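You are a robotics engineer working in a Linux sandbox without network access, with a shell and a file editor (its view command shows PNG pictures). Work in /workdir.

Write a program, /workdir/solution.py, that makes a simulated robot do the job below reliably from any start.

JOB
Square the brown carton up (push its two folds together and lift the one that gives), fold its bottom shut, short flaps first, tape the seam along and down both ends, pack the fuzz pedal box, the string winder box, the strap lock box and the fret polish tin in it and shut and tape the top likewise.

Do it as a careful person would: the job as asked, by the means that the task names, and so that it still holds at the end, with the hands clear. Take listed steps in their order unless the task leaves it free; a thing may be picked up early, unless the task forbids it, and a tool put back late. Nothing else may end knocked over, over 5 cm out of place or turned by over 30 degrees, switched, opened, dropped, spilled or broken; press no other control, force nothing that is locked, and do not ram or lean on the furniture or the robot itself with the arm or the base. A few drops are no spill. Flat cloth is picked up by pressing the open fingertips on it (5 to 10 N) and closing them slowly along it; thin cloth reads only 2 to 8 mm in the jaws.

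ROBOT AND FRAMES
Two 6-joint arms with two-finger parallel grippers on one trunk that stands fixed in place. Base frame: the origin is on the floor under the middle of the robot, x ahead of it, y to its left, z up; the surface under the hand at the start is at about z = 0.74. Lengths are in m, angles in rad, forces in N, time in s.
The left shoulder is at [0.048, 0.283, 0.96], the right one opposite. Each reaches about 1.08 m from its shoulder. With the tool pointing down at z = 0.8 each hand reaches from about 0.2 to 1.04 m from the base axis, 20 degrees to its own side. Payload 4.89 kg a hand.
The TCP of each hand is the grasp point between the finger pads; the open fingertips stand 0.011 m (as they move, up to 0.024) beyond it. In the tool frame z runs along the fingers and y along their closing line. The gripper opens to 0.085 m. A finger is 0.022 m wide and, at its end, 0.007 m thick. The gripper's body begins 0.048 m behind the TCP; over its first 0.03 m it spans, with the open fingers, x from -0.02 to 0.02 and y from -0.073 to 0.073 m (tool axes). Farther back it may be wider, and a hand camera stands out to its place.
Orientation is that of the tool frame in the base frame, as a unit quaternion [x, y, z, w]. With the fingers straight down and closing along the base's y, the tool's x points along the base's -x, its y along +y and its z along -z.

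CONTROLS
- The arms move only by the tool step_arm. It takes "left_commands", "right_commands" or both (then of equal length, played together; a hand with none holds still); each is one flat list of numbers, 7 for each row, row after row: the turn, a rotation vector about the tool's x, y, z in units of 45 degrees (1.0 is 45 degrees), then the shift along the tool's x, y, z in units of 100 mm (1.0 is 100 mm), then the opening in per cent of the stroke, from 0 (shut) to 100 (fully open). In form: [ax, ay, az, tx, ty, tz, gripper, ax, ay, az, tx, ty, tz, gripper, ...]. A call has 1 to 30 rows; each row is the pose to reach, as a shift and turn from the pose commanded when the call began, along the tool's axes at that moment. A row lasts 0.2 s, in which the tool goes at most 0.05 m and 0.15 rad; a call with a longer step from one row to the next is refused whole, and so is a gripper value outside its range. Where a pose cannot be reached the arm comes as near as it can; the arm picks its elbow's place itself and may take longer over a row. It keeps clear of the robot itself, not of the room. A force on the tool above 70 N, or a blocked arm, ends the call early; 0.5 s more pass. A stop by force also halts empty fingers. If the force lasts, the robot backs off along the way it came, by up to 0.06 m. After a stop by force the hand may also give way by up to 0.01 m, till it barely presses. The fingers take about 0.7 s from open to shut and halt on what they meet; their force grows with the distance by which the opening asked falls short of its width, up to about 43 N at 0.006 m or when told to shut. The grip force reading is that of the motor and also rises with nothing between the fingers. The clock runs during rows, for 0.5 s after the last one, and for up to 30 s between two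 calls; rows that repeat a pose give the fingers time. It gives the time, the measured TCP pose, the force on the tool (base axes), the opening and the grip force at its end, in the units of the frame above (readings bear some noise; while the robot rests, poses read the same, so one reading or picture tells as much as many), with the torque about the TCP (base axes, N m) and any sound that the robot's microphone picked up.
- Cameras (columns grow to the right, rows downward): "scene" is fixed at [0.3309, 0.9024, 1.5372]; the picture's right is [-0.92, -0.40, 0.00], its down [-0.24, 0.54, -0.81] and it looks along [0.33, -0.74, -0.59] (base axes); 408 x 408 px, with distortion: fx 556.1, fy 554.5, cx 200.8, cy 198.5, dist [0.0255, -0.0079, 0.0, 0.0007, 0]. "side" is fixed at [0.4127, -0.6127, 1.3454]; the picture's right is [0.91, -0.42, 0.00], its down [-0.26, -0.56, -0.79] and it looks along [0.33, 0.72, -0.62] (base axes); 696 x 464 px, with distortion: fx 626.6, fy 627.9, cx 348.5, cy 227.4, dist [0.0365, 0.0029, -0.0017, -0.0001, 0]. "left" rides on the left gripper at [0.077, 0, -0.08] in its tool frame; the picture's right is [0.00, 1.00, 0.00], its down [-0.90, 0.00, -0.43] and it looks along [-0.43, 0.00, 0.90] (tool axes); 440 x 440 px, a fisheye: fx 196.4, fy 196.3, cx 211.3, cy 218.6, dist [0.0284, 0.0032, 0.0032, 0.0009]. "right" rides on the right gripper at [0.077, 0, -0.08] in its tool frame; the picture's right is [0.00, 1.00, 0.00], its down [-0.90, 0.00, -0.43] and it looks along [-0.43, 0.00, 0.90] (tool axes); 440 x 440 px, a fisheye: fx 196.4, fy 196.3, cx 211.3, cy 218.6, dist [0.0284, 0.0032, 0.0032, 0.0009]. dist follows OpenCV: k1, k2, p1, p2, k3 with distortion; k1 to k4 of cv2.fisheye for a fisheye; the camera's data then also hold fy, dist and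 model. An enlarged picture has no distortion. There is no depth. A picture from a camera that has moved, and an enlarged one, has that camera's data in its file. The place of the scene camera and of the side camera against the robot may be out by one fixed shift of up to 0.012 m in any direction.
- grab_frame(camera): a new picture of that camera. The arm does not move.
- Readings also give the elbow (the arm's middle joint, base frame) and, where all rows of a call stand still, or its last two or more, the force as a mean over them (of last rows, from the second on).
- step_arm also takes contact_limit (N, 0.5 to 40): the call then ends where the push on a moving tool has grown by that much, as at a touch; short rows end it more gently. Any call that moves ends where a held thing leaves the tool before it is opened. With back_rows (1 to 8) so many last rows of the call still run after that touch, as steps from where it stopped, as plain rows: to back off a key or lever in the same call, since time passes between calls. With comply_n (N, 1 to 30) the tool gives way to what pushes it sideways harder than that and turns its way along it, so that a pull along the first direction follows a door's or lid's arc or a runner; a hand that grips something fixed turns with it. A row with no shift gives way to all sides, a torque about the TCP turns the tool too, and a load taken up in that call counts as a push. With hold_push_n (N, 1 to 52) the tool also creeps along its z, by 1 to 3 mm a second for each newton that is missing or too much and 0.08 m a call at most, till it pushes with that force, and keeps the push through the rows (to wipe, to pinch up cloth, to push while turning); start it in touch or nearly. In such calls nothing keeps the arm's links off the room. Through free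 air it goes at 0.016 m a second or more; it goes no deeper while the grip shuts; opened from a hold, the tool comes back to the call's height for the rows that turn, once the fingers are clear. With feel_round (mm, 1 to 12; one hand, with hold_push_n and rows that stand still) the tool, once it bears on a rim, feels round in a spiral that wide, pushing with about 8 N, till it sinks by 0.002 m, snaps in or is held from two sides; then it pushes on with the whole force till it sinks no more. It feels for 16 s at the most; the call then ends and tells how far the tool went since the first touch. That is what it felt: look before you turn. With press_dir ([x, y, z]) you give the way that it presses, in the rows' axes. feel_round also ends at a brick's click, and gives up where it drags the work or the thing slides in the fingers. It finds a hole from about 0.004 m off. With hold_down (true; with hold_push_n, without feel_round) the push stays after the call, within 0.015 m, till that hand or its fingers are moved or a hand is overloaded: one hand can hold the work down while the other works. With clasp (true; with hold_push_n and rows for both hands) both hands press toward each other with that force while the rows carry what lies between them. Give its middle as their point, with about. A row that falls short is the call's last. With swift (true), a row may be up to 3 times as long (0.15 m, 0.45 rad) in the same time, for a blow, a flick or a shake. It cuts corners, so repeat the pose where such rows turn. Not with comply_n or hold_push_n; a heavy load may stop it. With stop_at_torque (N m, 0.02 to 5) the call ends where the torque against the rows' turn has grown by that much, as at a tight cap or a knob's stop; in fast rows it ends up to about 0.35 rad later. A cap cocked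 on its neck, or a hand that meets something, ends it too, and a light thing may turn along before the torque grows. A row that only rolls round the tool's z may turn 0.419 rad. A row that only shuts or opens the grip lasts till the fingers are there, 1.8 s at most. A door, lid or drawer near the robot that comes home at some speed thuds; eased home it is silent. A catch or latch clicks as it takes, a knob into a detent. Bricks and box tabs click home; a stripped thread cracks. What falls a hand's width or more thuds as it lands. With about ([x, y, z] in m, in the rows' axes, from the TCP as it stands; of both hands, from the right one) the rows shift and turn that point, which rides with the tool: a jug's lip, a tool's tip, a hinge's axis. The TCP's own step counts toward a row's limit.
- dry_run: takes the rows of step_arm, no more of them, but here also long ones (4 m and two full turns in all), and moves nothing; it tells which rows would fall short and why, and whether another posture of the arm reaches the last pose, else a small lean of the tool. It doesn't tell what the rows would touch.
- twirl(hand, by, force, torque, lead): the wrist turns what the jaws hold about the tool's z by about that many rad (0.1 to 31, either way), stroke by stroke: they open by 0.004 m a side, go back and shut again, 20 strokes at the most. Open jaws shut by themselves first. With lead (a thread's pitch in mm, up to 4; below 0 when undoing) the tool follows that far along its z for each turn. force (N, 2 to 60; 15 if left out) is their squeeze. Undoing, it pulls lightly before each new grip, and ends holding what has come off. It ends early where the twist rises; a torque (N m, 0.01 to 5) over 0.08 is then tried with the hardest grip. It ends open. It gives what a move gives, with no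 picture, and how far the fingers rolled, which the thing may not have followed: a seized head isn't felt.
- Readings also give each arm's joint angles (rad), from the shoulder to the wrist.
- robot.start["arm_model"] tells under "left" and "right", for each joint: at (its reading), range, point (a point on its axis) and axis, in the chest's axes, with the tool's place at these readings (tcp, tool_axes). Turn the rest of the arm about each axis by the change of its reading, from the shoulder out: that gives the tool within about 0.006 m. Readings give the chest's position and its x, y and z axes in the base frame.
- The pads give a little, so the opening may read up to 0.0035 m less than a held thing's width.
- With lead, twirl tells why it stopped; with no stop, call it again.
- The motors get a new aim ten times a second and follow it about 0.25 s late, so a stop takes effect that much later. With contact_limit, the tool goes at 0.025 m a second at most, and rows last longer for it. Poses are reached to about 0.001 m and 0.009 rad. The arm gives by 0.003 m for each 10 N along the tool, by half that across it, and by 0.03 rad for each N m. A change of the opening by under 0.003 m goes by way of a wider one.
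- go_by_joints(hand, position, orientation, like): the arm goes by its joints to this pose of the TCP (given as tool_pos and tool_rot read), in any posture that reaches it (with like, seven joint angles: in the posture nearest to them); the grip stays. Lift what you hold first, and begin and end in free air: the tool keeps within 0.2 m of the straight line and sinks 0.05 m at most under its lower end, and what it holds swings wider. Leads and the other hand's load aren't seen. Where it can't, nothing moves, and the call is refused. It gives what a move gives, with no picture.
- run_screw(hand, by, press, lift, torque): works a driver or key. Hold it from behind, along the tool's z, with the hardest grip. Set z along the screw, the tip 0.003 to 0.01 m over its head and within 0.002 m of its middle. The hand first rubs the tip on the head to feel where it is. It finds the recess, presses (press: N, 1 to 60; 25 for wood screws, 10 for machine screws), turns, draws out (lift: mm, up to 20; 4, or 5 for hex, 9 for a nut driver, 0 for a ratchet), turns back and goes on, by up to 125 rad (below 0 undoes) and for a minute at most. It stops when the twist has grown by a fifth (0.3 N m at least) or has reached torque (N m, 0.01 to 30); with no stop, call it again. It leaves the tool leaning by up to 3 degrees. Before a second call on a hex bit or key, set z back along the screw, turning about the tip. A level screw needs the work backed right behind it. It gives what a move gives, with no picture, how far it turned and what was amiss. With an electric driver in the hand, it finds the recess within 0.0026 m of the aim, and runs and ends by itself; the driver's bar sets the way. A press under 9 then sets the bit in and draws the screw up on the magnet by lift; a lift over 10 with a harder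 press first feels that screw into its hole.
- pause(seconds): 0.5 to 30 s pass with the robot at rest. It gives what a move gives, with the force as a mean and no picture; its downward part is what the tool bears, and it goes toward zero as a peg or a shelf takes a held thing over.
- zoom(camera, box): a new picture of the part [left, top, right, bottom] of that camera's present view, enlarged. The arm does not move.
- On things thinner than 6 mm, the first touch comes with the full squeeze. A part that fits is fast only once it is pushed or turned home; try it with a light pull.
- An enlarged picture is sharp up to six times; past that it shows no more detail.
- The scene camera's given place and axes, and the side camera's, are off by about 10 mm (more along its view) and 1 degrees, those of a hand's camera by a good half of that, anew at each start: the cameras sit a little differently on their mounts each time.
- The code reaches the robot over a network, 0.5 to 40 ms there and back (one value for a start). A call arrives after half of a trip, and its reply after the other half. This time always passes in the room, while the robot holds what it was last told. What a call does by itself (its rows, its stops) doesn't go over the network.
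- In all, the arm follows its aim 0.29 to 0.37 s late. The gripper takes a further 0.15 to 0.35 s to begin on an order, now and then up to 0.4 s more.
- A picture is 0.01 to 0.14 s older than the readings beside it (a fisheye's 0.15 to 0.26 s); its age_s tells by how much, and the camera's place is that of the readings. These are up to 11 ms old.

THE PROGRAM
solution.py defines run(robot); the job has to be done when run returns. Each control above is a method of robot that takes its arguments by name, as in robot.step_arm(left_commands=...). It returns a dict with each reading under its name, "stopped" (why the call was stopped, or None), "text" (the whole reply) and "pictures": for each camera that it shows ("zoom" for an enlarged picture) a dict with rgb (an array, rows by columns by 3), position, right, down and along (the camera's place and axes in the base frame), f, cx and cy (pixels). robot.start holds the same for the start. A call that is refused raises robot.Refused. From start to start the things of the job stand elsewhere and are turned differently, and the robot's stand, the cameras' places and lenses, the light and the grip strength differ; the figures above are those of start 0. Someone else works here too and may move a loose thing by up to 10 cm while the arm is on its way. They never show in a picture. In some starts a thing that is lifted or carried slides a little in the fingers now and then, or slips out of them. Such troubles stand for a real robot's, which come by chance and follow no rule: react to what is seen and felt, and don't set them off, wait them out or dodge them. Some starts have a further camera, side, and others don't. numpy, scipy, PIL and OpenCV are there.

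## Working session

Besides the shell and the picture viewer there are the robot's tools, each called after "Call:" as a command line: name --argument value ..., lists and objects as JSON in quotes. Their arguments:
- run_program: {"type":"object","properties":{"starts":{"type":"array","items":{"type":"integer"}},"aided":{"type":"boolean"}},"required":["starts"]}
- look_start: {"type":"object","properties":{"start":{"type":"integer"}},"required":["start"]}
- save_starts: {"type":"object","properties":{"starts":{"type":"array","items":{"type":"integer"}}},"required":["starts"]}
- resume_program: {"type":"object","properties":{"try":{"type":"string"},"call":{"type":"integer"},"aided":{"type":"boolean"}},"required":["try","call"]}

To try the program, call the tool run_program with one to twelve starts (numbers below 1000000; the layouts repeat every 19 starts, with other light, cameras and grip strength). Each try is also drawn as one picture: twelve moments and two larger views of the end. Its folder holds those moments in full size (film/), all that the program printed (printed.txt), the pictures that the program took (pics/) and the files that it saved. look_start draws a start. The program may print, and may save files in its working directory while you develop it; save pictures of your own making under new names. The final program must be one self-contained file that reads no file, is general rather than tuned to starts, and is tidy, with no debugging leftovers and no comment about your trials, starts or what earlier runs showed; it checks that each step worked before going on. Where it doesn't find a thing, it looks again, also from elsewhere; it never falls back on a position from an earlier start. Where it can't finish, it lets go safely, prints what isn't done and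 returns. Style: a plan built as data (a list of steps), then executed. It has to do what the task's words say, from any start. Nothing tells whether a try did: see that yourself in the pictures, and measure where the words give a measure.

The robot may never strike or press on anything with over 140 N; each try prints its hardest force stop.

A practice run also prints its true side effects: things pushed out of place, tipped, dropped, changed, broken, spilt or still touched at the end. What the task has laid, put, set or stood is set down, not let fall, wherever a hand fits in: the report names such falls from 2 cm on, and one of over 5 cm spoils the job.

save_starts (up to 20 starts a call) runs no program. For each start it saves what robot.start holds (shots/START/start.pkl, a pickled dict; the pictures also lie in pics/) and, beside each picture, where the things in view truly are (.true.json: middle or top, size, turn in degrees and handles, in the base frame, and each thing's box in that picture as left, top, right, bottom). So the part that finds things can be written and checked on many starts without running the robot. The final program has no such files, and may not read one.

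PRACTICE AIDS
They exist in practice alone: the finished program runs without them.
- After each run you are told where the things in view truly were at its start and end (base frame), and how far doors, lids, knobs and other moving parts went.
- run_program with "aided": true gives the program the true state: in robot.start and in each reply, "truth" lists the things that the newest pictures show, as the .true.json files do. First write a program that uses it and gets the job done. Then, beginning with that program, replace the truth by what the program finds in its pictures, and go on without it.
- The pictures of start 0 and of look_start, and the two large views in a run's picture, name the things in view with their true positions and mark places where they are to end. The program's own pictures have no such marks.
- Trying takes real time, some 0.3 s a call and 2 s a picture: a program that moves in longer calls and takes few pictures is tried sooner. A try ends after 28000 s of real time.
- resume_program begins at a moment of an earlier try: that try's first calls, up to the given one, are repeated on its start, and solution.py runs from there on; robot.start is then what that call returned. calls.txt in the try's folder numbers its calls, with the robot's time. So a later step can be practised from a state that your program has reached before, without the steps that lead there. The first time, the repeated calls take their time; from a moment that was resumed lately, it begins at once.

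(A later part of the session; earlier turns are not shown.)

```bash
cd /workdir && cat src/c_eyes.py
```

```text
# ---------------------------------------------------------------- seeing

def camera_pose(picture):
    right = unit(picture["right"])
    return shift(picture["position"]) @ axes(right, unit(np.cross(picture["along"], right)))


def ramp(value, none, full):
    return np.clip((value - none) / (full - none), 0, 1)


def sample(image, points):
    """The image's values at pixel positions (rows x columns x 2)."""
    return cv2.remap(image, points.astype(np.float32), None, cv2.INTER_LINEAR, borderMode=cv2.BORDER_REPLICATE)


class View:
    """A picture without distortion, and the camera that took it."""

    def __init__(self, hand, picture, tool, error, white):
        self.hand, self.tool, self.given = hand, tool, camera_pose(picture)
        self.f, self.centre = picture["f"], np.array([picture["cx"], picture["cy"]])
        self.rgb = cv2.GaussianBlur(picture["rgb"].astype(np.float32), (0, 0), 0.8) / np.float32(white)
        self.allow_for(error)

    def allow_for(self, error):
        """Take in by how much the camera sits off its given place on the tool."""
        self.camera = self.tool @ error @ inv(self.tool) @ self.given
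        self.inward = inv(self.camera)

    def project(self, points):
        p = at(self.inward, points)
        return self.centre + self.f * p[..., :2] / np.maximum(p[..., 2:], 0.02)

    def rays(self, pixels):
        flat = (np.asarray(pixels, float) - self.centre) / self.f
        return np.concatenate([flat, np.ones_like(flat[..., :1])], -1) @ self.camera[:3, :3].T

    def on_level(self, pixel, z):
        ray = self.rays(pixel)
        return self.camera[:3, 3] + ray * (z - self.camera[2, 3]) / ray[2]

    def cover(self, solids, scale=1.0):
        """Which pixels the solids cover."""
        mask = np.zeros(np.round(np.multiply(self.rgb.shape[:2], scale)).astype(int), np.uint8)
        for corners in solids:
            pixels = ((self.project(corners) + 0.5) * scale - 0.5) * 16
            cv2.fillConvexPoly(mask, cv2.convexHull(pixels.astype(np.int32)), 1, shift=4)
        return mask

    def colours(self, points):
        """The logarithms of red, green and blue at points in space."""
        return np.log(sample(self.rgb, self.project(np.reshape(points, (1, -1, 3))))[0] + 4).T

    def shows(self, solids):
        """The share of the solids' corners that lie in the picture."""
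        return (np.abs(self.project(np.vstack(solids)) - self.centre) < self.centre).all(1).mean()

    def brown(self):
        """For each pixel, from 0 to 1, how much it looks like card or tape."""
        r, g, b = np.moveaxis(np.log(cv2.GaussianBlur(self.rgb, (0, 0), 1) + 4), 2, 0)
        return np.minimum(ramp(r - b, 0.34, 0.48), ramp(g - b, 0.12, 0.22)) * ramp(r - g, 0.04, 0.12)

    def tinted(self, hue, within, saturation, print_px):
        """For each pixel, how much it has that colour; print up to that size, or enclosed by it, is painted over."""
        h, s, v = np.moveaxis(cv2.cvtColor(self.rgb, cv2.COLOR_RGB2HSV), 2, 0)
        like = np.minimum(ramp(np.abs(wrap(h - hue)), within + 5, within - 5), ramp(s, 0.7 * saturation, saturation))
        brush = cv2.getStructuringElement(cv2.MORPH_ELLIPSE, (int(print_px) | 1,) * 2)
        like = cv2.morphologyEx((like * ramp(v, 20, 35)).astype(np.float32), cv2.MORPH_CLOSE, brush)
        rims, _ = cv2.findContours((like > 0.5).astype(np.uint8), cv2.RETR_EXTERNAL, cv2.CHAIN_APPROX_SIMPLE)
        return np.maximum(like, cv2.erode(cv2.drawContours(np.zeros_like(like), rims, -1, 1, cv2.FILLED), None))


class Fit:
    """Lays a thing's outline over the patches of its colour in some views.

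    `solids` gives the corners of the thing's convex parts for a vector of numbers, which are sought.
    """

    def __init__(self, solids, views, maps):
        self.solids, self.views, self.maps = solids, views, maps
        self.small = [cv2.resize(m, None, fx=0.25, fy=0.25, interpolation=cv2.INTER_AREA) - 0.5 for m in maps]

    def overlap(self, numbers):
        solids = self.solids(numbers)
        return sum(float((v.cover(solids, 0.25) * m).sum()) for v, m in zip(self.views, self.small))

    def rough(self, numbers, steps):
        """Climb, in ever shorter steps, to where the thing covers most of its colour."""
        best = self.overlap(numbers), np.array(numbers, float)
        moves = [sign * row for row in np.diag(steps) if row.any() for sign in (1, -1)]
        for scale in (1, 0.5, 0.25, 0.12):
            for _ in range(20):
                top = max(((self.overlap(n), n) for n in (best[1] + scale * m for m in moves)), key=lambda t: t[0])
                if top[0] <= best[0]:
                    break
                best = top
        return best

    def outline(self, view, solids):
        """Points along the outline: the two corners each lies between, how far between, and its normal."""
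        pixels, marks, first = view.project(np.vstack(solids)), [], 0
        for corners in solids:
            hull = first + cv2.convexHull(pixels[first:first + len(corners)].astype(np.float32), returnPoints=False)[:, 0]
            for i, j in zip(hull, np.roll(hull, -1)):
                n = int(min(np.linalg.norm(pixels[j] - pixels[i]) / 5 + 0.7, 100))
                marks += [(i, j, (k + 0.5) / n) for k in range(n)]
            first += len(corners)
        i, j, s = np.reshape(marks, (-1, 3)).T
        i, j, s = i.astype(int), j.astype(int), s[:, None]
        along = pixels[j] - pixels[i]
        normal = along[:, ::-1] * [1, -1] / np.linalg.norm(along, axis=1, keepdims=True)
        point = pixels[i] + s * along
        beyond = sample(view.cover(solids), point[:, None] + normal[:, None] * np.array([[2.], [5], [8]]))
        keep = ~beyond.any(1) & ((point > 4) & (point < np.subtract(view.rgb.shape[1::-1], 5))).all(1)
        return i[keep], j[keep], s[keep], normal[keep], point[keep]

    def edges(self, view, likeness, point, normal, reach):
        """How far out along each normal the colour ends (px), or nan where it does not."""
        offsets = np.arange(-reach - 5.0, reach + 6)
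        line = point[:, None] + normal[:, None] * offsets[:, None]
        drop = cv2.filter2D(sample(likeness, line), -1, np.array([[1, 1, 1, 1, 0, -1, -1, -1, -1]]) / 4)
        slope = np.linalg.norm(np.gradient(sample(view.rgb, line), axis=1), axis=2)
        rows = np.arange(len(point))
        k = 5 + (drop - 0.1 * np.abs(offsets) / reach)[:, 5:-5].argmax(1)
        clear = drop[rows, k] > 0.35
        k = k - 3 + (slope[rows[:, None], k[:, None] + np.arange(-3, 4)] * [.5, .8, 1, 1, 1, .8, .5]).argmax(1)
        near = slope[rows[:, None], k[:, None] + np.arange(-2, 3)] ** 2 + 1e-6
        return np.where(clear, offsets[k] + near @ np.arange(-2, 3) / near.sum(1), np.nan)

    def fine(self, numbers, leeway):
        """Draw the outline onto the edges. Gives the numbers and the share of the outline that met one."""
        start, leeway = np.array(numbers, float), np.array(leeway, float)
        change = np.zeros(len(start))
        for reach in (12, 7, 4, 3):
            solids, found, total = self.solids(start + change * leeway), [], 0
            for view, likeness in zip(self.views, self.maps):
                i, j, s, normal, point = self.outline(view, solids)
                if len(point):
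                    out = self.edges(view, likeness, point, normal, reach)
                    ok, total = np.isfinite(out), total + len(out)
                    found.append((view, i[ok], j[ok], s[ok], normal[ok], ((point * normal).sum(1) + out)[ok]))
            if sum(len(f[1]) for f in found) < 15:
                return start, 0.0

            def misses(change):
                corners, rows = np.vstack(self.solids(start + change * leeway)), []
                for view, i, j, s, normal, goal in found:
                    pixels = view.project(corners)
                    rows.append(((pixels[i] * (1 - s) + pixels[j] * s) * normal).sum(1) - goal)
                return np.concatenate(rows + [change])

            best = least_squares(misses, change, loss="cauchy", f_scale=reach / 3, max_nfev=8)
            change = best.x
        return start + change * leeway, (np.abs(best.fun[:-len(start)]) < 2).sum() / total


def spot(solids, views, colour, height, yaws, near, within):
    """The pose on the bench near a place at which a thing fits best into one of the views, or None."""
    found = []
    for view in views:
        likeness = colour(view)
        fit = Fit(lambda numbers: solids(on_bench(*numbers)), [view], [likeness])
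        _, _, stats, centres = cv2.connectedComponentsWithStats((likeness > 0.5).astype(np.uint8))
        for area, centre in sorted(zip(stats[1:, 4], map(tuple, centres[1:])), reverse=True)[:12]:
            x, y, _ = view.on_level(centre, BENCH + height)
            if np.hypot(x - near[0], y - near[1]) > within or area < 0.15 * view.cover(fit.solids([x, y, 0])).sum():
                continue
            _, numbers = max((fit.rough([x, y, yaw], [0.016, 0.016, 16]) for yaw in yaws), key=lambda t: t[0])
            numbers, share = fit.fine(numbers, [0.01, 0.01, 10])
            filled = (likeness * view.cover(fit.solids(numbers))).sum() / max(1, view.cover(fit.solids(numbers)).sum())
            found.append((share * filled * view.shows(fit.solids(numbers)), numbers))
    worth, numbers = max(found, key=lambda t: t[0], default=(0, None))
    if DEBUG: note('spot', '%.2f' % worth, len(found))
    return on_bench(*numbers) if worth > 0.35 else None


def likeness_of_light(carton, view, brown, lit):
    """How well the picture agrees with this carton, whose faces are the brighter the more they face up."""
    pixels = np.stack(np.meshgrid(*(np.arange(2, n, 5) for n in view.rgb.shape[1::-1])), -1).reshape(-1, 2)
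    rays, depth, upward = view.rays(pixels), np.full(len(pixels), np.inf), np.zeros(len(pixels))
    for panel, half in carton.panels():
        eye, way = at(inv(panel), view.camera[:3, 3]), rays @ panel[:3, :3]
        far = -eye[0] / way[:, 0]
        hit = (far > 0) & (far < depth) & (np.abs(eye + way * far[:, None])[:, 1:] < half[1:]).all(1)
        depth[hit], upward[hit] = far[hit], panel[2, 0] * np.sign(eye[0])
    seen = np.isfinite(depth)
    column, row = pixels[seen].T
    unlike = np.abs(ramp(view.rgb[row, column, 1] / lit, 0.35, 0.75) - ramp(upward[seen], 0.15, 0.85))
    return (brown[row, column] * (1 - 1.5 * unlike) - 0.5).sum()


class Eyes:
    """Finds the things of the job with the two hand cameras."""

    def __init__(self, arms):
        self.arms = arms
        start = arms.reply["pictures"]
        self.lens = {h: (start[h]["f"], np.array([start[h]["cx"], start[h]["cy"]])) for h in HANDS}
        self.mount = {h: inv(arms.pose(h)) @ camera_pose(start[h]) for h in HANDS}
        self.error = dict.fromkeys(HANDS, np.eye(4))
        self.white = dict.fromkeys(HANDS, np.ones(3))
        self.lit = {}               # how bright card that faces up is to each camera

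    def facing(self, target, eye, camera=180):
        """The TCP pose with the camera at `eye`, at that azimuth from the fingers, and the target in clear view."""
        away = np.subtract(eye, target)
        slant = np.degrees(np.arctan2(np.hypot(*away[:2]), away[2]))
        attitude = upright(0, 0.7 * slant, azimuth(away)) @ turn(Z, -camera)
        return place(eye, attitude, self.mount["left"][:3, 3])

    def picture(self, hand, points, margin):
        """An enlarged picture of some points and of what lies within `margin` of them."""
        f, centre = self.lens[hand]
        tool = self.arms.pose(hand)
        p = at(inv(tool @ self.mount[hand]), np.vstack(points))
        off = np.hypot(p[:, 0], p[:, 1])[:, None]
        pixels = centre + f * np.arctan2(off, p[:, 2:]) * p[:, :2] / off
        half = np.ptp(pixels, axis=0).max() / 2 + f * margin / np.linalg.norm(p.mean(0))
        half = np.clip(half / 1.2, 40, 150)
        middle = np.clip((pixels.min(0) + pixels.max(0)) / 2, half, 440 - half)
        reply = self.arms.robot.zoom(camera=hand, box=[int(v) for v in (*(middle - half), *(middle + half))])
        return View(hand, reply["pictures"]["zoom"], tool, self.error[hand], self.white[hand])

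    def balance(self, view, region):
        """Take the grey of the bench, which fills most of a region, for this camera's white."""
        r, g, b = view.colours(region)
        grey = (np.abs(r - g) < 0.13) & (np.abs(b - g) < 0.16) & (g > np.log(80))
        if grey.any():
            cast = np.exp([np.median((r - g)[grey]), 0, np.median((b - g)[grey])])
            self.white[view.hand] = self.white[view.hand] * cast
            view.rgb /= np.float32(cast)

    def bench_edge(self, view, y):
        """Where the grey of the bench begins, ahead of the robot and about that y; or None."""
        xs, firsts = np.arange(0.35, 0.95, 0.002), []
        for line in y + np.arange(-0.15, 0.15, 0.01):
            r, g, b = view.colours([(x, line, BENCH) for x in xs])
            grey = (np.abs(r - g) < 0.1) & (np.abs(b - g) < 0.1) & (g > np.log(75))
            firsts += list(xs[np.flatnonzero(np.convolve(grey, np.ones(8), "valid") == 8)[:1]])
        return np.percentile(firsts, 25) if len(firsts) > 10 else None

    def flat_carton(self, views, near, within):
        """The carton as it lies flat, or None."""
        def lying(middle):
            return Carton("side", *at(middle, [0, WIDTH / 2, 0])[:2], wrap(yaw_of(middle)), 88)

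        found = spot(lambda T: lying(T).solids(), views, View.brown, 0.005, (-25, 0, 25), near, within)
        return None if found is None else lying(found)

    def gun(self, views, near, within):
        """How the tape gun lies, or None."""
        from_hub = shift(-HUB[0], -HUB[1], GUN_HALF)
        found = spot(lambda T: gun_solids(T @ from_hub), views, lambda view: view.tinted(2, 12, 0.25, 3),
                     GUN_HALF + HUB[2], range(0, 360, 30), near, within)
        return None if found is None else found @ from_hub

    def item(self, item, views, near, within, hidden=()):
        """How a thing to pack lies, or None. What the `hidden` solids cover is left out."""
        def colour(view):
            print_px = 0.016 * view.f / np.linalg.norm(view.camera[:3, 3] - [*near[:2], BENCH])
            return view.tinted(*item.colour, print_px) * (1 - view.cover(hidden))

        return spot(lambda T: item_solids(item, T), views, colour, item.size[2] * 0.9,
                    (0,) if item.round else (0, 60, 120), near, within)

    def calibrate(self, flat, views):
        """Find the flat carton together with how each camera sits on its hand; None if they do not agree."""
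        def solids(numbers):
            for hand, off in zip(HANDS, numbers[3:].reshape(2, 6)):
                slip = shift(off[:3])
                slip[:3, :3] = cv2.Rodrigues(off[3:])[0]
                self.error[hand] = self.mount[hand] @ slip @ inv(self.mount[hand])
            for view in views:
                view.allow_for(self.error[view.hand])
            return Carton("side", *numbers[:3], 88).solids()

        fit = Fit(solids, views, [view.brown() for view in views])
        _, numbers = fit.rough([*flat[1:4]] + [0] * 12, [0.016, 0.016, 6] + [0.006, 0.006, 0.008, 0, 0, 0] * 2)
        numbers, share = fit.fine(numbers, [0.02, 0.02, 5] + ([0.005] * 3 + [0.008] * 3) * 2)
        card = solids(numbers)
        if DEBUG: note('calibrate', '%.2f' % share, fm(numbers[3:] * 1000))
        if share < 0.8:
            return None
        for hand in HANDS:
            self.lit[hand] = np.median(np.concatenate([v.rgb[v.cover(card) > 0, 1] for v in views if v.hand == hand]))
        return Carton("side", *numbers[:3], 88)

    def carton(self, guess, views):
        """The share of the carton's outline that is seen near the guess, and the carton as it is there."""
        lying = guess.stance == "side"
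        fit = Fit(lambda numbers: Carton(guess.stance, *numbers).solids(), views, [view.brown() for view in views])
        _, numbers = fit.rough(guess[1:], [0.02, 0.02, 8, 12 * lying, 0, 0, 0, 0])
        free = [2 * (not lying and fold < 80) for fold in guess[5:]]
        numbers, share = fit.fine(numbers, [0.02, 0.02, 8, 5] + free)
        return share, Carton(guess.stance, *numbers)

    def fold(self, carton, name, views):
        """Roughly how far a flap is folded in, as told by the light on it."""
        browns = [view.brown() for view in views]
        return max(range(0, 81, 20), key=lambda fold: sum(
            likeness_of_light(carton._replace(**{name: fold}), view, brown, self.lit[view.hand])
            for view, brown in zip(views, browns)))

    def taped(self, carton, view):
        """Whether tape covers the seam from end to end and runs down the near wall."""
        line = [(x, 0) for x in np.linspace(-0.095, 0.095, 20)]
        line += [(-LENGTH / 2 - CARD, -z) for z in np.linspace(0.01, 0.035, 6)]
        warmth = {}
        for y in (-0.05, -0.006, 0.006, 0.05):
            r, _, b = view.colours(at(carton.top(), [(x, y, z) for x, z in line]))
            warmth[y] = r - b
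        covered = np.minimum(warmth[-0.006], warmth[0.006]) - np.minimum(warmth[-0.05], warmth[0.05]) > 0.2
        if DEBUG: note('taped', ''.join('.#'[int(k)] for k in covered))
        return covered[:20].mean() > 0.85 and covered[20:].mean() > 0.6
```

```bash
cd /workdir && sed -n 1,290p src/d_job.py
```

```text
# ---------------------------------------------------------------- the job

# From where a camera looks at the carton or at a thing on the bench: first, and if it must look again.
LOOKOUTS = ((-0.12, 0.19, 0.25), (-0.20, 0.14, 0.33), (-0.08, 0.25, 0.37))
OVERLOOKS = ((-0.10, 0.03, 0.26), (-0.20, 0.05, 0.32), (-0.08, 0.15, 0.38))


class Job:
    """The steps, each with a check that tells whether it worked."""

    def __init__(self, robot):
        self.arms = Arms(robot)
        self.eyes = Eyes(self.arms)
        self.attempt = 0
        self.edge = None            # x of the bench's near edge
        self.lane = None            # y of the free strip between the gun and the things to pack
        self.carton = None          # as last seen, or as it should be by now
        self.earlier = None         # as it stood before a turn that has not been checked yet
        self.goal = None            # (x, y, yaw) to which it is being slid
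        self.views = []             # in which it was last seen
        self.calibrated = False
        self.gun = None             # where it lies, or lay
        self.seam = None            # the top of the carton, as felt with the roller
        self.items = {}             # where those lie that are still to be packed
        self.carried = None         # the pose in which the left hand took the thing that it carries

    # ---- getting about

    def route(self, hand, goal):
        """Poses that lead to the goal over the top of the carton."""
        level = BENCH + max(0.13, self.carton.height() + 0.06)
        ends = (self.arms.aim[hand], goal)
        return [drawn_in(hand, raised(T, max(0, level - T[2, 3]))) for T in ends] + [goal]

    def go(self, left=None, right=None, grips=None):
        goals = {h: self.route(h, T) for h, T in zip(HANDS, (left, right)) if T is not None}
        self.arms.travel(**goals, grips=grips)

    def lookout(self, hand, offset=LOOKOUTS[0]):
        """Where a hand waits, with the carton in its camera's view."""
        target = np.array([*self.carton.frame()[:2, 3], BENCH + self.carton.height() - 0.05])
        return drawn_in(hand, self.eyes.facing(target, target + np.multiply(offset, [1, SIDE[hand], 1])))

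    def look_at(self, hand, point, offset, margin):
        """Bring a camera over a point and take its picture."""
        eye = point + np.multiply(offset, [1, SIDE[hand], 1])
        eye[2] = max(eye[2], BENCH + self.carton.height() + 0.13 * (abs(eye[1] - self.carton.y) < 0.22))
        self.go(**{hand: drawn_in(hand, self.eyes.facing(point, eye))})
        return self.eyes.picture(hand, [point], margin)

    def inspect(self, hands=HANDS):
        """Find the carton again, from elsewhere if need be."""
        guesses = [c for c in (self.carton, self.earlier) if c]
        for k, offset in enumerate(LOOKOUTS):
            self.go(**{h: self.lookout(h, offset) for h in hands})
            self.views = [self.eyes.picture(h, self.carton.solids(), 0.12 if k else 0.03) for h in hands]
            share, seen = max(self.eyes.carton(guess, self.views) for guess in guesses)
            if DEBUG: seen_carton(self, share, seen)
            if share > 0.55 and min(view.shows(seen.solids()) for view in self.views) > 0.85:
                self.carton, self.earlier = seen, None
                return seen
            guesses.append(seen)
        raise Lost("the carton is not to be seen as it should be")

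    def let_go(self):
        """Set down what the hands hold and draw them back into the free."""
        arms = self.arms
        if self.holds_gun():
            arms.nudge("right", 0, 0, 0.08, speed=0.05)
            self.put_gun_back()
        elif "right" in arms.holding:
            arms.fingers("right", 30)
        if "left" in arms.holding:
            arms.nudge("left", 0, 0, max(0, BENCH + 0.2 - arms.aim["left"][2, 3]))
            self.go(left=raised(self.carried, 0.02))
            arms.touch("left", raised(self.carried, -0.005), 2)
            arms.fingers("left", min(100, (arms.gap("left") + 0.014) / STROKE))
        arms.move(**{h: drawn_in(h, backed(arms.aim[h], 0.04)) for h in HANDS}, speed=0.05)
        if self.carton:
            self.go(**{h: self.lookout(h) for h in HANDS})

    # ---- finding the things

    def survey(self):
        arms, eyes, views = self.arms, self.eyes, []
        eye_x, eye_z, spread = ((0.55, 1.2, 0), (0.62, 1.16, 0.08), (0.45, 1.25, -0.05))[self.attempt]
        middles = {"left": np.array([0.78, 0.05 + spread, BENCH]), "right": np.array([0.78, -0.3 - spread, BENCH])}
        arms.travel(**{h: drawn_in(h, eyes.facing(p, [eye_x, 1.4 * p[1] + 0.1, eye_z])) for h, p in middles.items()})
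        for hand, middle in middles.items():
            views.append(eyes.picture(hand, [middle], 0.36))
            eyes.balance(views[-1], [(x, y, BENCH) for x in np.arange(0.6, 0.9, 0.005) for y in np.arange(-0.5, 0.1, 0.005)])
        self.carton = eyes.flat_carton(views, (0.75, -0.2), 0.4) or self.carton
        gun = eyes.gun(views, (0.85, -0.45), 0.4)
        if gun is not None:
            self.gun, self.lane = gun, gun[1, 3] + 0.333
            self.edge = eyes.bench_edge(views[1], gun[1, 3] + 0.05) or self.edge
        for item in ITEMS:
            lying = eyes.item(item, views, middles["left"], 0.35)
            if lying is not None:
                self.items[item] = lying
        if DEBUG: seen_bench(self)

    def has_seen_all(self):
        return bool(self.carton and self.edge) and len(self.items) == len(ITEMS)

    def calibrate(self):
        """Learn how the hand cameras sit from several views of the flat carton."""
        middle, views = self.carton.frame()[:3, 3], []
        self.go(**{h: self.lookout(h, LOOKOUTS[2]) for h in HANDS})
        for hand in HANDS:
            s = SIDE[hand]
            for offset, camera in (([-0.22, 0.05 * s, 0.24], 180), ([-0.03, 0.20 * s, 0.23], 75 * s),
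                                   ([-0.12, -0.04 * s, 0.27], -100 * s)):
                self.go(**{hand: drawn_in(hand, self.eyes.facing(middle, middle + offset, camera))})
                views.append(self.eyes.picture(hand, self.carton.solids(), 0.1 if self.attempt else 0.035))
            self.go(**{hand: self.lookout(hand, LOOKOUTS[2])})
        flat = self.eyes.calibrate(self.carton, views)
        self.calibrated, self.carton = flat is not None, flat or self.carton
        if DEBUG: seen_carton(self, 1, self.carton, 'calibrate')

    def is_calibrated(self):
        return self.calibrated

    # ---- squaring up

    def draw_clear(self):
        """Slide the flat carton to where both hands have room at its folds."""
        self.goal = (self.edge + 0.07, self.lane, 0)
        arms, flat, goal = self.arms, self.carton.base(), on_bench(*self.goal)
        tips = {}
        for hand, y in zip(HANDS, (0.05, -0.16)):
            toward = azimuth(shoulder(hand) - at(flat, [0, y, 0]))
            tips[hand] = easiest(hand, [[F @ place([0, y, 0.012], upright(180, lean, toward), [0, 0, tip(0)])
                                         for F in (flat, goal)] for lean in (0, 10, 20, 30)])
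        self.go(**{h: raised(tips[h][0], 0.015) for h in HANDS}, grips=dict.fromkeys(HANDS, 0))
        for hand in HANDS:
            if not arms.touch(hand, raised(tips[hand][0], -0.014)):
                raise Trouble("the fingers did not meet the flat carton")
            arms.nudge(hand, 0, 0, -0.003, speed=0.02)
        arms.must(**{h: [blend(flat, goal, s) @ inv(flat) @ arms.aim[h] for s in (0.33, 0.67, 1)] for h in HANDS},
                  speed=0.05, rest=2)
        self.carton = Carton("side", *self.goal, self.carton.skew)

    def is_in_place(self):
        c, (x, y, yaw) = self.inspect(), self.goal
        return np.hypot(c.x - x, c.y - y) < 0.02 and abs(c.yaw - yaw) < 7

    def part_layers(self):
        """Push the two folds together and lift the right one, which is the one that gives."""
        arms, flat, harder = self.arms, self.carton.base(), 0.0015 * self.attempt
        wide = {"left": fold_stop(flat, 8, -0.008), "right": fold_lift(flat, 2, -0.01)}
        self.go(**{h: raised(wide[h], 0.02) for h in HANDS}, grips={"left": 40, "right": 30})
        arms.ease(**wide, rest=2)
        arc = [(opened, push + harder) for opened, push in ((2, .005), (9.5, .005), (9.5, .008), (18, .006), (30, .003))]
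        arms.must(left=[fold_stop(flat, 8, push) for _, push in arc], right=[fold_lift(flat, *a) for a in arc],
                  speed=0.015, rest=2)
        arc = ((38, 0.003), (45, 0.002), (35, -0.002), (25, -0.004), (15, -0.008), (15, -0.015))
        arms.must(left=[fold_stop(flat, 8, push) for push in (0.002, 0.002, 0, 0, 0, -0.008)],
                  right=[fold_lift(flat, *a) for a in arc], speed=0.035)
        self.carton = self.carton._replace(skew=75)

    def is_parted(self):
        return self.inspect().skew < 83

    def raise_walls(self):
        """Push the right fold on till the walls stand, and bend them well past square, as they spring back."""
        arms, flat, rest = self.arms, self.carton.base(), min(90 - self.carton.skew, 85)
        wide = {"left": fold_stop(flat, 24, -0.01), "right": fold_push(flat, rest, -0.012)}
        self.go(**{h: raised(wide[h], 0.02) for h in HANDS}, grips={"left": 40, "right": 30})
        arms.ease(**wide)
        room = np.clip(self.lane - 0.02 - self.carton.y, -0.03, 0)
        slid = {a: flat @ shift(0, room * ramp(a, rest + 15, rest + 55), 0) for a in np.linspace(rest, 97, 12)}
        arms.must(left=[fold_stop(F, 24, np.interp(a, [25, 70], [0.003, -0.002])) for a, F in slid.items()],
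                  right=[fold_push(F, a, np.interp(a, [80, 97], [0.004, 0.008])) for a, F in slid.items()],
                  speed=0.04, rest=2)
        flat = slid[97]
        self.carton = self.carton._replace(x=flat[0, 3], y=flat[1, 3], skew=0)
        clear = shift(0, 0.012, 0.004) @ arms.aim["left"]
        arms.travel(left=[clear, shift(0, 0.02, 0.06) @ clear, shift(-0.08, 0.18, 0) @ self.lookout("left")])
        arms.must(right=[fold_push(flat, a, np.interp(a, [105, 130], [0.008, 0.003])) for a in np.linspace(100, 135, 8)],
                  speed=0.04, rest=30)
        if DEBUG: note([t['now'] for t in arms.reply.get('truth', []) if 'wall' in t['name']])
        arms.must(right=[fold_push(flat, a, np.interp(a, [80, 130], [-0.01, 0])) for a in range(130, 70, -8)], speed=0.06)

    def is_square(self):
        return abs(self.inspect().skew) < 8

    # ---- turning the carton

    def tip_over(self, stance):
        """Clasp the carton's sides and tip its near end up by a quarter turn."""
        arms, c = self.arms, self.carton
        start, after = c.frame(), (self.edge + 0.11, self.lane)
        half = (LENGTH if c.stance == "side" else WIDTH) / 2 + CARD
        grip = shift(start[:3, 3]) @ turn(Z, c.yaw) @ shift(-0.02 * (c.stance == "end"), 0, 0.02 * (c.stance == "side"))
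        corners, carried = at(inv(start), np.vstack(c.solids())), {}
        for s in np.linspace(0, 1, 9):
            T = turn(Z, -c.yaw * s) @ turn(grip[:3, 1], 90 * s) @ shift(-start[:3, 3]) @ start
            x, y = start[:2, 3] * (1 - s) + np.array(after) * s
            carried[s] = shift(x, y, BENCH + 0.012 - at(T, corners)[:, 2].min()) @ T @ inv(start) @ grip

        def hands(frames, squeeze):
            """The hands start steep, which keeps the forearms high, and lean out as they need more reach."""
            return {h: [F @ clasp(h, half, 30 + {"left": 22, "right": 14}[h] * s, squeeze) for s, F in frames] for h in HANDS}

        wide = hands([(0, grip)], -0.018)
        self.go(**{h: shift(0, 0.02 * SIDE[h], 0.05) @ wide[h][0] for h in HANDS}, grips=dict.fromkeys(HANDS, 60))
        arms.travel(**wide)
        arms.must(**hands([(0, grip)], 0.005), speed=0.03, rest=3)
        if min(SIDE[h] * arms.force(h)[1] for h in HANDS) < 4:
            raise Trouble("the hands did not get hold of the carton")
        self.earlier, self.carton = c, Carton(stance, *after, -90 * (stance == "flaps"))
        arms.must(**hands(carried.items(), 0.005), rate=0.3, rest=2)
        down = raised(carried[1], -0.014)
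        arms.must(**hands([(1, down)], 0.005), speed=0.02, rest=2)
        arms.must(**{h: hands([(1, down)], -0.012)[h] + hands([(1, raised(down, 0.04))], -0.04)[h] for h in HANDS}, speed=0.05)

    def stands_on(self, stance):
        return self.inspect().stance == stance

    def slide_to(self, x, y, yaw):
        """Pinch the upright long flap on the right and slide the carton by it."""
        arms, c = self.arms, self.carton
        self.goal, options = (x, y, yaw), []
        for camera, lean in product((-90, 90), (0, 15, 30)):
            pinch = inv(c.base()) @ c.crease("right") @ turn(Y, -c.right) @ place(
                [0, 0, FLAP - 0.012], upright(camera, lean, -90))
            options.append([blend(c.base(), on_bench(x, y, yaw), s) @ pinch for s in np.linspace(0, 1, 7)])
        way = easiest("right", options)
        self.go(right=raised(way[0], 0.05), grips={"right": 45})
        arms.ease(right=way[0])
        arms.take("right", CARD)
        self.carton = c._replace(x=x, y=y, yaw=yaw)
        arms.must(right=[raised(T, 0.002) for T in way] + way[-1:], speed=0.06, rate=0.4, rest=2)
        arms.fingers("right", 30)
        arms.nudge("right", 0, 0, 0.05)

    def set_for_taping(self):
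        """Slide the carton to where both arms can follow its seam."""
        def room(goal):
            top = Carton(self.carton.stance, *goal).top()
            return min(0.012, slack("left", straddle(top, 45)), slack("left", beside_seam(top)), *(
                slack("right", top @ gun_on(*station, 0) @ GUN_GRASP)
                for station in ((0.125, 0.05, 0, 13), (-0.11, -0.03, 180, 56), (-0.14, -0.056, 180, 45))))

        self.slide_to(*max(((self.edge + x, self.lane, yaw) for x in (0.125, 0.135) for yaw in (-13, -18, -23)), key=room))

    def set_for_packing(self):
        room = min(T[1, 3] - item.size[0] / 2 for item, T in self.items.items()) - WIDTH / 2 - 0.045
        self.slide_to(np.clip(0.67, self.edge + 0.05, self.edge + 0.1), np.clip(room, self.lane, self.lane + 0.08), 0)

    # ---- folding

    def ride(self, hand, name, end, attitudes, hold):
        """Take a flap by its edge and fold it in along its arc."""
        crease, folds = self.carton.crease(name), np.linspace(min(getattr(self.carton, name), 2), end, 17)
        ways = [[riding(crease, a, attitude(a), hold) for a in folds] for attitude in attitudes]
        above, *way = easiest(hand, [[backed(way[0], 0.02)] + way for way in ways])
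        self.go(**{hand: above}, grips={hand: 0})
        self.arms.touch(hand, backed(way[0], -0.006))
        self.arms.must(**{hand: way}, speed=0.04, rest=2)

    def fold_short(self, name):
        """Fold a short flap in well past level, as it springs back."""
        self.ride("right", name, 120, [lambda a, k=k: upright(180 * (name == "far"), k) for k in (5, 15, 25)], 0.05)
        self.carton = self.carton._replace(**{name: 61}, skew=0)
        self.arms.nudge("right", 0, 0, 0.08)

    def is_folded(self, name):
        fold = self.eyes.fold(self.inspect(), name, self.views)
        if DEBUG: note('fold', name, fold)
        return fold > 50

    def fold_long(self):
        """Keep the short flaps down with two spread fingers, and bring the long ones over them."""
        arms = self.arms
        spread = self.carton.top() @ place([0, -0.04, -0.004], upright(-90), [0, 0, tip(100)])
        self.go(right=raised(spread, 0.06), grips={"right": 100})
        arms.must(right=raised(spread, -0.003), speed=0.04, rest=2)
        self.ride("left", "left", 90, [lambda a, k=k: turn(X, -k) @ upright(0, np.interp(a, [0, 55], [20, 35]))
                                       for k in (0, 10, 20, 30)], 0.04)
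        arms.lean_on("left", 12)
        arms.nudge("right", 0, 0, 0.11)
        self.ride("right", "right", 90, [lambda a, k=k: turn(X, k) @ upright(0, np.interp(a, [0, 55], [20, 35]))
                                         for k in (0, 10, 20)], 0.055)
        self.carton = self.carton._replace(near=88, far=88, left=52, right=44)
        arms.must(**{h: shift(0, 0.04 * SIDE[h], 0.06) @ arms.aim[h] for h in HANDS}, speed=0.05)

    def are_long_flaps_in(self):
        c = self.inspect()
```

```bash
cd /workdir && sed -n 290,530p src/d_job.py
```

```text
        c = self.inspect()
        if DEBUG: note('fold', [self.eyes.fold(c, name, self.views) for name in HANDS])
        return all(self.eyes.fold(c, name, self.views) > 30 for name in HANDS)

    # ---- taping

    def take_gun(self):
        arms = self.arms
        for k, offset in enumerate(OVERLOOKS):
            middle = at(self.gun, [0.07, 0, 0])
            view = self.look_at("right", middle, np.multiply(offset, [1, 0.5, 1.08]), 0.25 if k else 0.17)
            gun = self.eyes.gun([view], middle, 0.3)
            if DEBUG: seen_gun(self, gun)
            if gun is not None:
                break
        else:
            raise Lost("the tape gun is not to be seen")
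        self.gun, grasp = gun, gun @ GUN_GRASP
        self.go(right=backed(grasp, 0.07), grips={"right": 80})
        arms.ease(right=grasp)
        arms.take("right", HANDLE_WIDTH)
        arms.must(right=raised(grasp, 0.06), speed=0.06, rest=4)
        if DEBUG: note('gun torque', fm(np.array(arms.reply['right_ft_torque']) @ gun[:3, :3], 2))

    def holds_gun(self):
        return self.arms.holding.get("right", 0) > HANDLE_WIDTH / 2

    def put_gun_back(self):
        arms, grasp = self.arms, self.gun @ GUN_GRASP
        arms.travel(right=[raised(grasp, 0.25), raised(grasp, 0.03)])
        arms.touch("right", raised(grasp, -0.008), 3)
        arms.fingers("right", 70)
        arms.must(right=backed(arms.aim["right"], 0.07), rest=3)

    def is_gun_down(self):
        return not self.holds_gun() and self.arms.gap("right") > 2 * HANDLE_WIDTH

    def gun_at(self, *station):
        return self.seam @ gun_on(*station) @ GUN_GRASP

    def roll(self, station, speed=0.02, rest=0):
        """Roll the gun to a station on one face of the carton, keeping up its push."""
        facing, _, newtons = station[2:]
        self.arms.rub("right", self.gun_at(*station), self.seam[:3, :3] @ [-cos(facing), 0, -sin(facing)], newtons, speed, rest)
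        if DEBUG: note('roller', fm(at(inv(self.seam) @ self.arms.pose('right') @ inv(GUN_GRASP), ROLLER)*1000,1))

    def settle(self, x, z, facing, lead, newtons):
        """The roller bears on the face through (x, z): take that face's place from where the roller is."""
        normal = np.array([cos(facing), 0, sin(facing)])
        contact = at(inv(self.seam) @ self.arms.pose("right") @ inv(GUN_GRASP), ROLLER) - ROLLER_RADIUS * normal
        error = normal * ((contact - [x, 0, z]) @ normal)
        self.seam = self.seam @ shift(error)
        self.arms.aim["right"] = self.gun_at(*(contact - error)[::2], facing, lead, newtons)
        if DEBUG: note('settle', fm(error*1000,1))

    def tape(self):
        """Lay one strip up the far wall, along the seam and down the near wall, and cut it."""
        if not self.holds_gun():
            self.take_gun()
        arms, top, gun, wall = self.arms, self.carton.top(), self.gun_at, LENGTH / 2 + CARD
        self.seam = top
        over, on = easiest("left", [[raised(straddle(top, lean), z) for z in (0.075, 0)] for lean in (35, 45)])
        self.go(left=over, grips={"left": 68})
        arms.must(left=on, speed=0.04)
        arms.lean_on("left", 24)
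        above = gun(wall + 0.018, 0.05, 0, 13, 0)
        arms.travel(right=[drawn_in("right", raised(arms.aim["right"], BENCH + 0.28 - arms.aim["right"][2, 3])),
                           shift(0, -0.1, 0) @ above, above, gun(wall + 0.014, -0.05, 0, 13, 0)])
        if not arms.touch("right", gun(wall - 0.012, -0.05, 0, 13, 0), 2.5):
            raise Trouble("the roller did not meet the far wall")
        self.settle(wall, 0, 0, 13, 1)
        arms.heard = ""
        self.roll((wall, -0.05, 0, 13, 6), rest=8)
        self.roll((wall, -0.012, 0, 15, 6), 0.012, 2)
        arms.must(right=[gun(wall, -0.003, 0, 17, 5), gun(wall - 0.002, -0.002, 45, 18, 5), gun(wall - 0.012, 0, 90, 18, 5)],
                  speed=0.012, rate=0.2, rest=2)
        self.roll((wall - 0.012, 0, 90, 18, 8), rest=3)
        self.roll((0.05, 0, 90, 5, 8))
        self.roll((0, 0, 90, 0, 8), rest=4)
        self.settle(0, 0, 90, 0, 8)
        side = beside_seam(top)
        arms.must(left=shift(-0.01, 0, 0.035) @ arms.aim["left"], speed=0.05)
        arms.travel(left=[shift(-0.04, 0.1, 0.02) @ arms.aim["left"], shift(0, 0.03, 0.04) @ side, raised(side, 0.012)],
                    grips={"left": 0})
        arms.must(left=side, speed=0.03)
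        arms.lean_on("left", 24)
        self.roll((-0.05, 0, 90, 10, 8))
        self.roll((-0.092, 0, 90, 26, 8), 0.025, 2)
        arms.must(right=[gun(-wall - 0.003, 0, 90, 30, 5), gun(-wall - 0.003, 0, 135, 38, 2),
                         gun(-wall - 0.003, -0.002, 180, 48, 0), gun(-wall - 0.002, -0.009, 180, 56, 0)], speed=0.03, rate=0.2)
        self.roll((-wall, -0.009, 180, 56, 6), rest=8)
        self.roll((-wall, -0.056, 180, 56, 6), 0.012, 2)
        self.carton = self.carton._replace(near=90, far=90, left=90, right=90)
        for lead in (48, 44, 41, 38, 35, 32):
            blade = max(0, 0.0256 * cos(lead) - 0.0118 * sin(lead) - ROLLER_RADIUS)
            arms.must(right=gun(-wall - blade, -0.056, 180, lead, 3), rate=0.2, rest=2)
            if "snap" in arms.heard:
                break
        arms.must(right=[gun(-wall - 0.035, -0.056, 180, 45, 0), gun(-wall - 0.05, 0.06, 180, 30, 0)], speed=0.08)
        arms.travel(left=shift(0, 0.02, 0.05) @ arms.aim["left"], right=shift(0, -0.15, 0) @ arms.aim["right"])

    def is_taped(self):
        return self.eyes.taped(self.inspect(["left"]), self.views[0]) and "snap" in self.arms.heard

    # ---- packing

    def find(self, item):
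        """How a thing lies on the bench."""
        for k, offset in enumerate(OVERLOOKS):
            near = self.items[item][:3, 3]
            view = self.look_at("left", near, offset, 0.3 if k else 0.13)
            lying = self.eyes.item(item, [view], near, 0.35, self.carton.solids())
            if DEBUG: seen_item(self, item, lying)
            if lying is not None:
                self.items[item] = lying
                return lying
        raise Lost("the %s is not to be seen" % item.name)

    def pack(self, item):
        arms, width = self.arms, item.size[1]
        self.go(right=shift(0, -0.12, 0) @ self.lookout("right"))
        lying = self.find(item)
        grasp, way = packing_poses(item, lying, self.carton)
        self.go(left=backed(grasp, 0.06), grips={"left": (width + 0.018) / STROKE})
        view = self.eyes.picture("left", item_solids(item, lying), 0.1)
        again = self.eyes.item(item, [view], lying[:3, 3], 0.15, self.carton.solids())
        if DEBUG: seen_item(self, item, again)
        if again is not None and apart(again, lying)[0] > 0.007:
            self.items[item] = again
            raise Trouble("the %s has been moved" % item.name)
        arms.ease(left=grasp)
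        arms.take("left", width)
        self.carried = grasp
        arms.must(left=raised(grasp, 0.05), speed=0.08)
        self.go(left=way[0])
        arms.must(left=way[1:], speed=0.07, rest=2)
        arms.touch("left", raised(way[-1], -0.016), 2)
        arms.fingers("left", (width + 0.006) / STROKE)
        arms.must(left=way[::-1], speed=0.07)

    def is_packed(self, item):
        middle = at(self.carton.base(), [item.x / 2, 0, 0])
        for offset in ((-0.02, -0.02 * item.row, 0.35), (-0.06, -0.03 * item.row, 0.37)):
            view = self.look_at("left", middle, offset, 0.14)
            inside = self.eyes.item(item, [view], middle, 0.12)
            if DEBUG: seen_item(self, item, inside, 'inside')
            if inside is not None and (np.abs(at(inv(self.carton.base()), inside[:3, 3])[:2]) < [LENGTH / 2, WIDTH / 2]).all():
                del self.items[item]
                break
        self.inspect(["left"])
        return item not in self.items


def packing_poses(item, lying, carton):
    """Where the left hand takes an item, and the way on which it lowers it into its corner.

    The knuckles only just fit between the long flaps, so the hand keeps them in the middle
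    and tilts to bring the item to its side.
    """
    _, width, height = item.size
    floor = carton.base() @ shift(0, 0, 2 * CARD)
    tips = max(0.009, height - 0.02)
    x, far = item.x, item.x > 0
    y = item.row * (WIDTH / 2 - 0.004 - max(width / 2 * cos(20), (width / 2 + 0.014) * cos(20) - (tips + 0.007) * sin(20)))
    tilted = floor @ shift(x, y, 0.01 + width / 2 * sin(20)) @ turn(X, 20 * item.row)
    options = []
    for lean in (12, 18, 24) if far else (0,) if item.round else (0, 5):
        off = 0 if far else max(0, -0.043 + 0.14 * sin(lean) - x)
        hold = place([off, 0, tips + 0.011 * sin(lean)], upright(180 * far, lean, 180), [0, 0, tip(55)])
        way = [floor @ shift(x, 0, z) @ hold for z in (0.18, 0.08)] + [raised(tilted @ hold, z) for z in (0.035, 0)]
        for yaw, roll in product(range(0, 360, 15 if item.round else 180), (0, -10, 10, -20, 20)):
            grasp = lying @ turn(Z, yaw) @ shift(0, 0, width / 2 * sin(abs(roll))) @ turn(X, roll) @ hold
            options.append((abs(roll) + lean / 3, [grasp, backed(grasp, 0.06)] + way))
    best = easiest("left", [poses for _, poses in sorted(options, key=lambda option: option[0])])
    return best[0], best[2:]


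# ---------------------------------------------------------------- the plan: (what, step, check, arguments...)

def shutting(end):
    return [
        ("turn the carton for taping its " + end, Job.set_for_taping, Job.is_in_place),
        ("fold the far short flap of the " + end, Job.fold_short, Job.is_folded, "far"),
        ("fold the near short flap of the " + end, Job.fold_short, Job.is_folded, "near"),
        ("fold the long flaps of the " + end, Job.fold_long, Job.are_long_flaps_in),
        ("take the tape gun for the " + end, Job.take_gun, Job.holds_gun),
        ("tape the " + end, Job.tape, Job.is_taped),
        ("put the tape gun back after the " + end, Job.put_gun_back, Job.is_gun_down),
    ]


PLAN = [
    ("find the things on the bench", Job.survey, Job.has_seen_all),
    ("see how the cameras sit", Job.calibrate, Job.is_calibrated),
    ("slide the flat carton into the clear", Job.draw_clear, Job.is_in_place),
    ("push its folds together and lift the one that gives", Job.part_layers, Job.is_parted),
    ("square the carton up", Job.raise_walls, Job.is_square),
    ("stand it bottom up", Job.tip_over, Job.stands_on, "flaps"),
    *shutting("bottom"),
    ("tip the carton on its end", Job.tip_over, Job.stands_on, "end"),
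    ("tip it on its bottom", Job.tip_over, Job.stands_on, "bottom"),
    ("slide it toward the things to pack", Job.set_for_packing, Job.is_in_place),
    *(("pack the " + item.name, Job.pack, Job.is_packed, item) for item in ITEMS),
    *shutting("top"),
]


def carry_out(job, what, step, check, *args):
    """Do a step till its check says that it worked, three times at the most."""
    for job.attempt in range(3):
        try:
            step(job, *args)
        except (Trouble, job.arms.robot.Refused) as trouble:
            print("%s: %s" % (what, trouble))
            job.let_go()
        if check(job, *args):
            return
    raise Trouble("it did not work in three goes")


def run(robot):
    job = Job(robot)
    for k, entry in enumerate(PLAN):
        try:
            carry_out(job, *entry)
        except (Trouble, Lost, robot.Refused) as trouble:
            print("Stopped at '%s': %s." % (entry[0], trouble))
            print("Not done: " + "; ".join(what for what, *_ in PLAN[k:]) + ".")
            break
    else:
        print("The carton is packed, shut and taped.")
    try:
        job.let_go()
    except (Trouble, robot.Refused) as trouble:
        print("The hands could not be drawn clear: %s." % trouble)
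```

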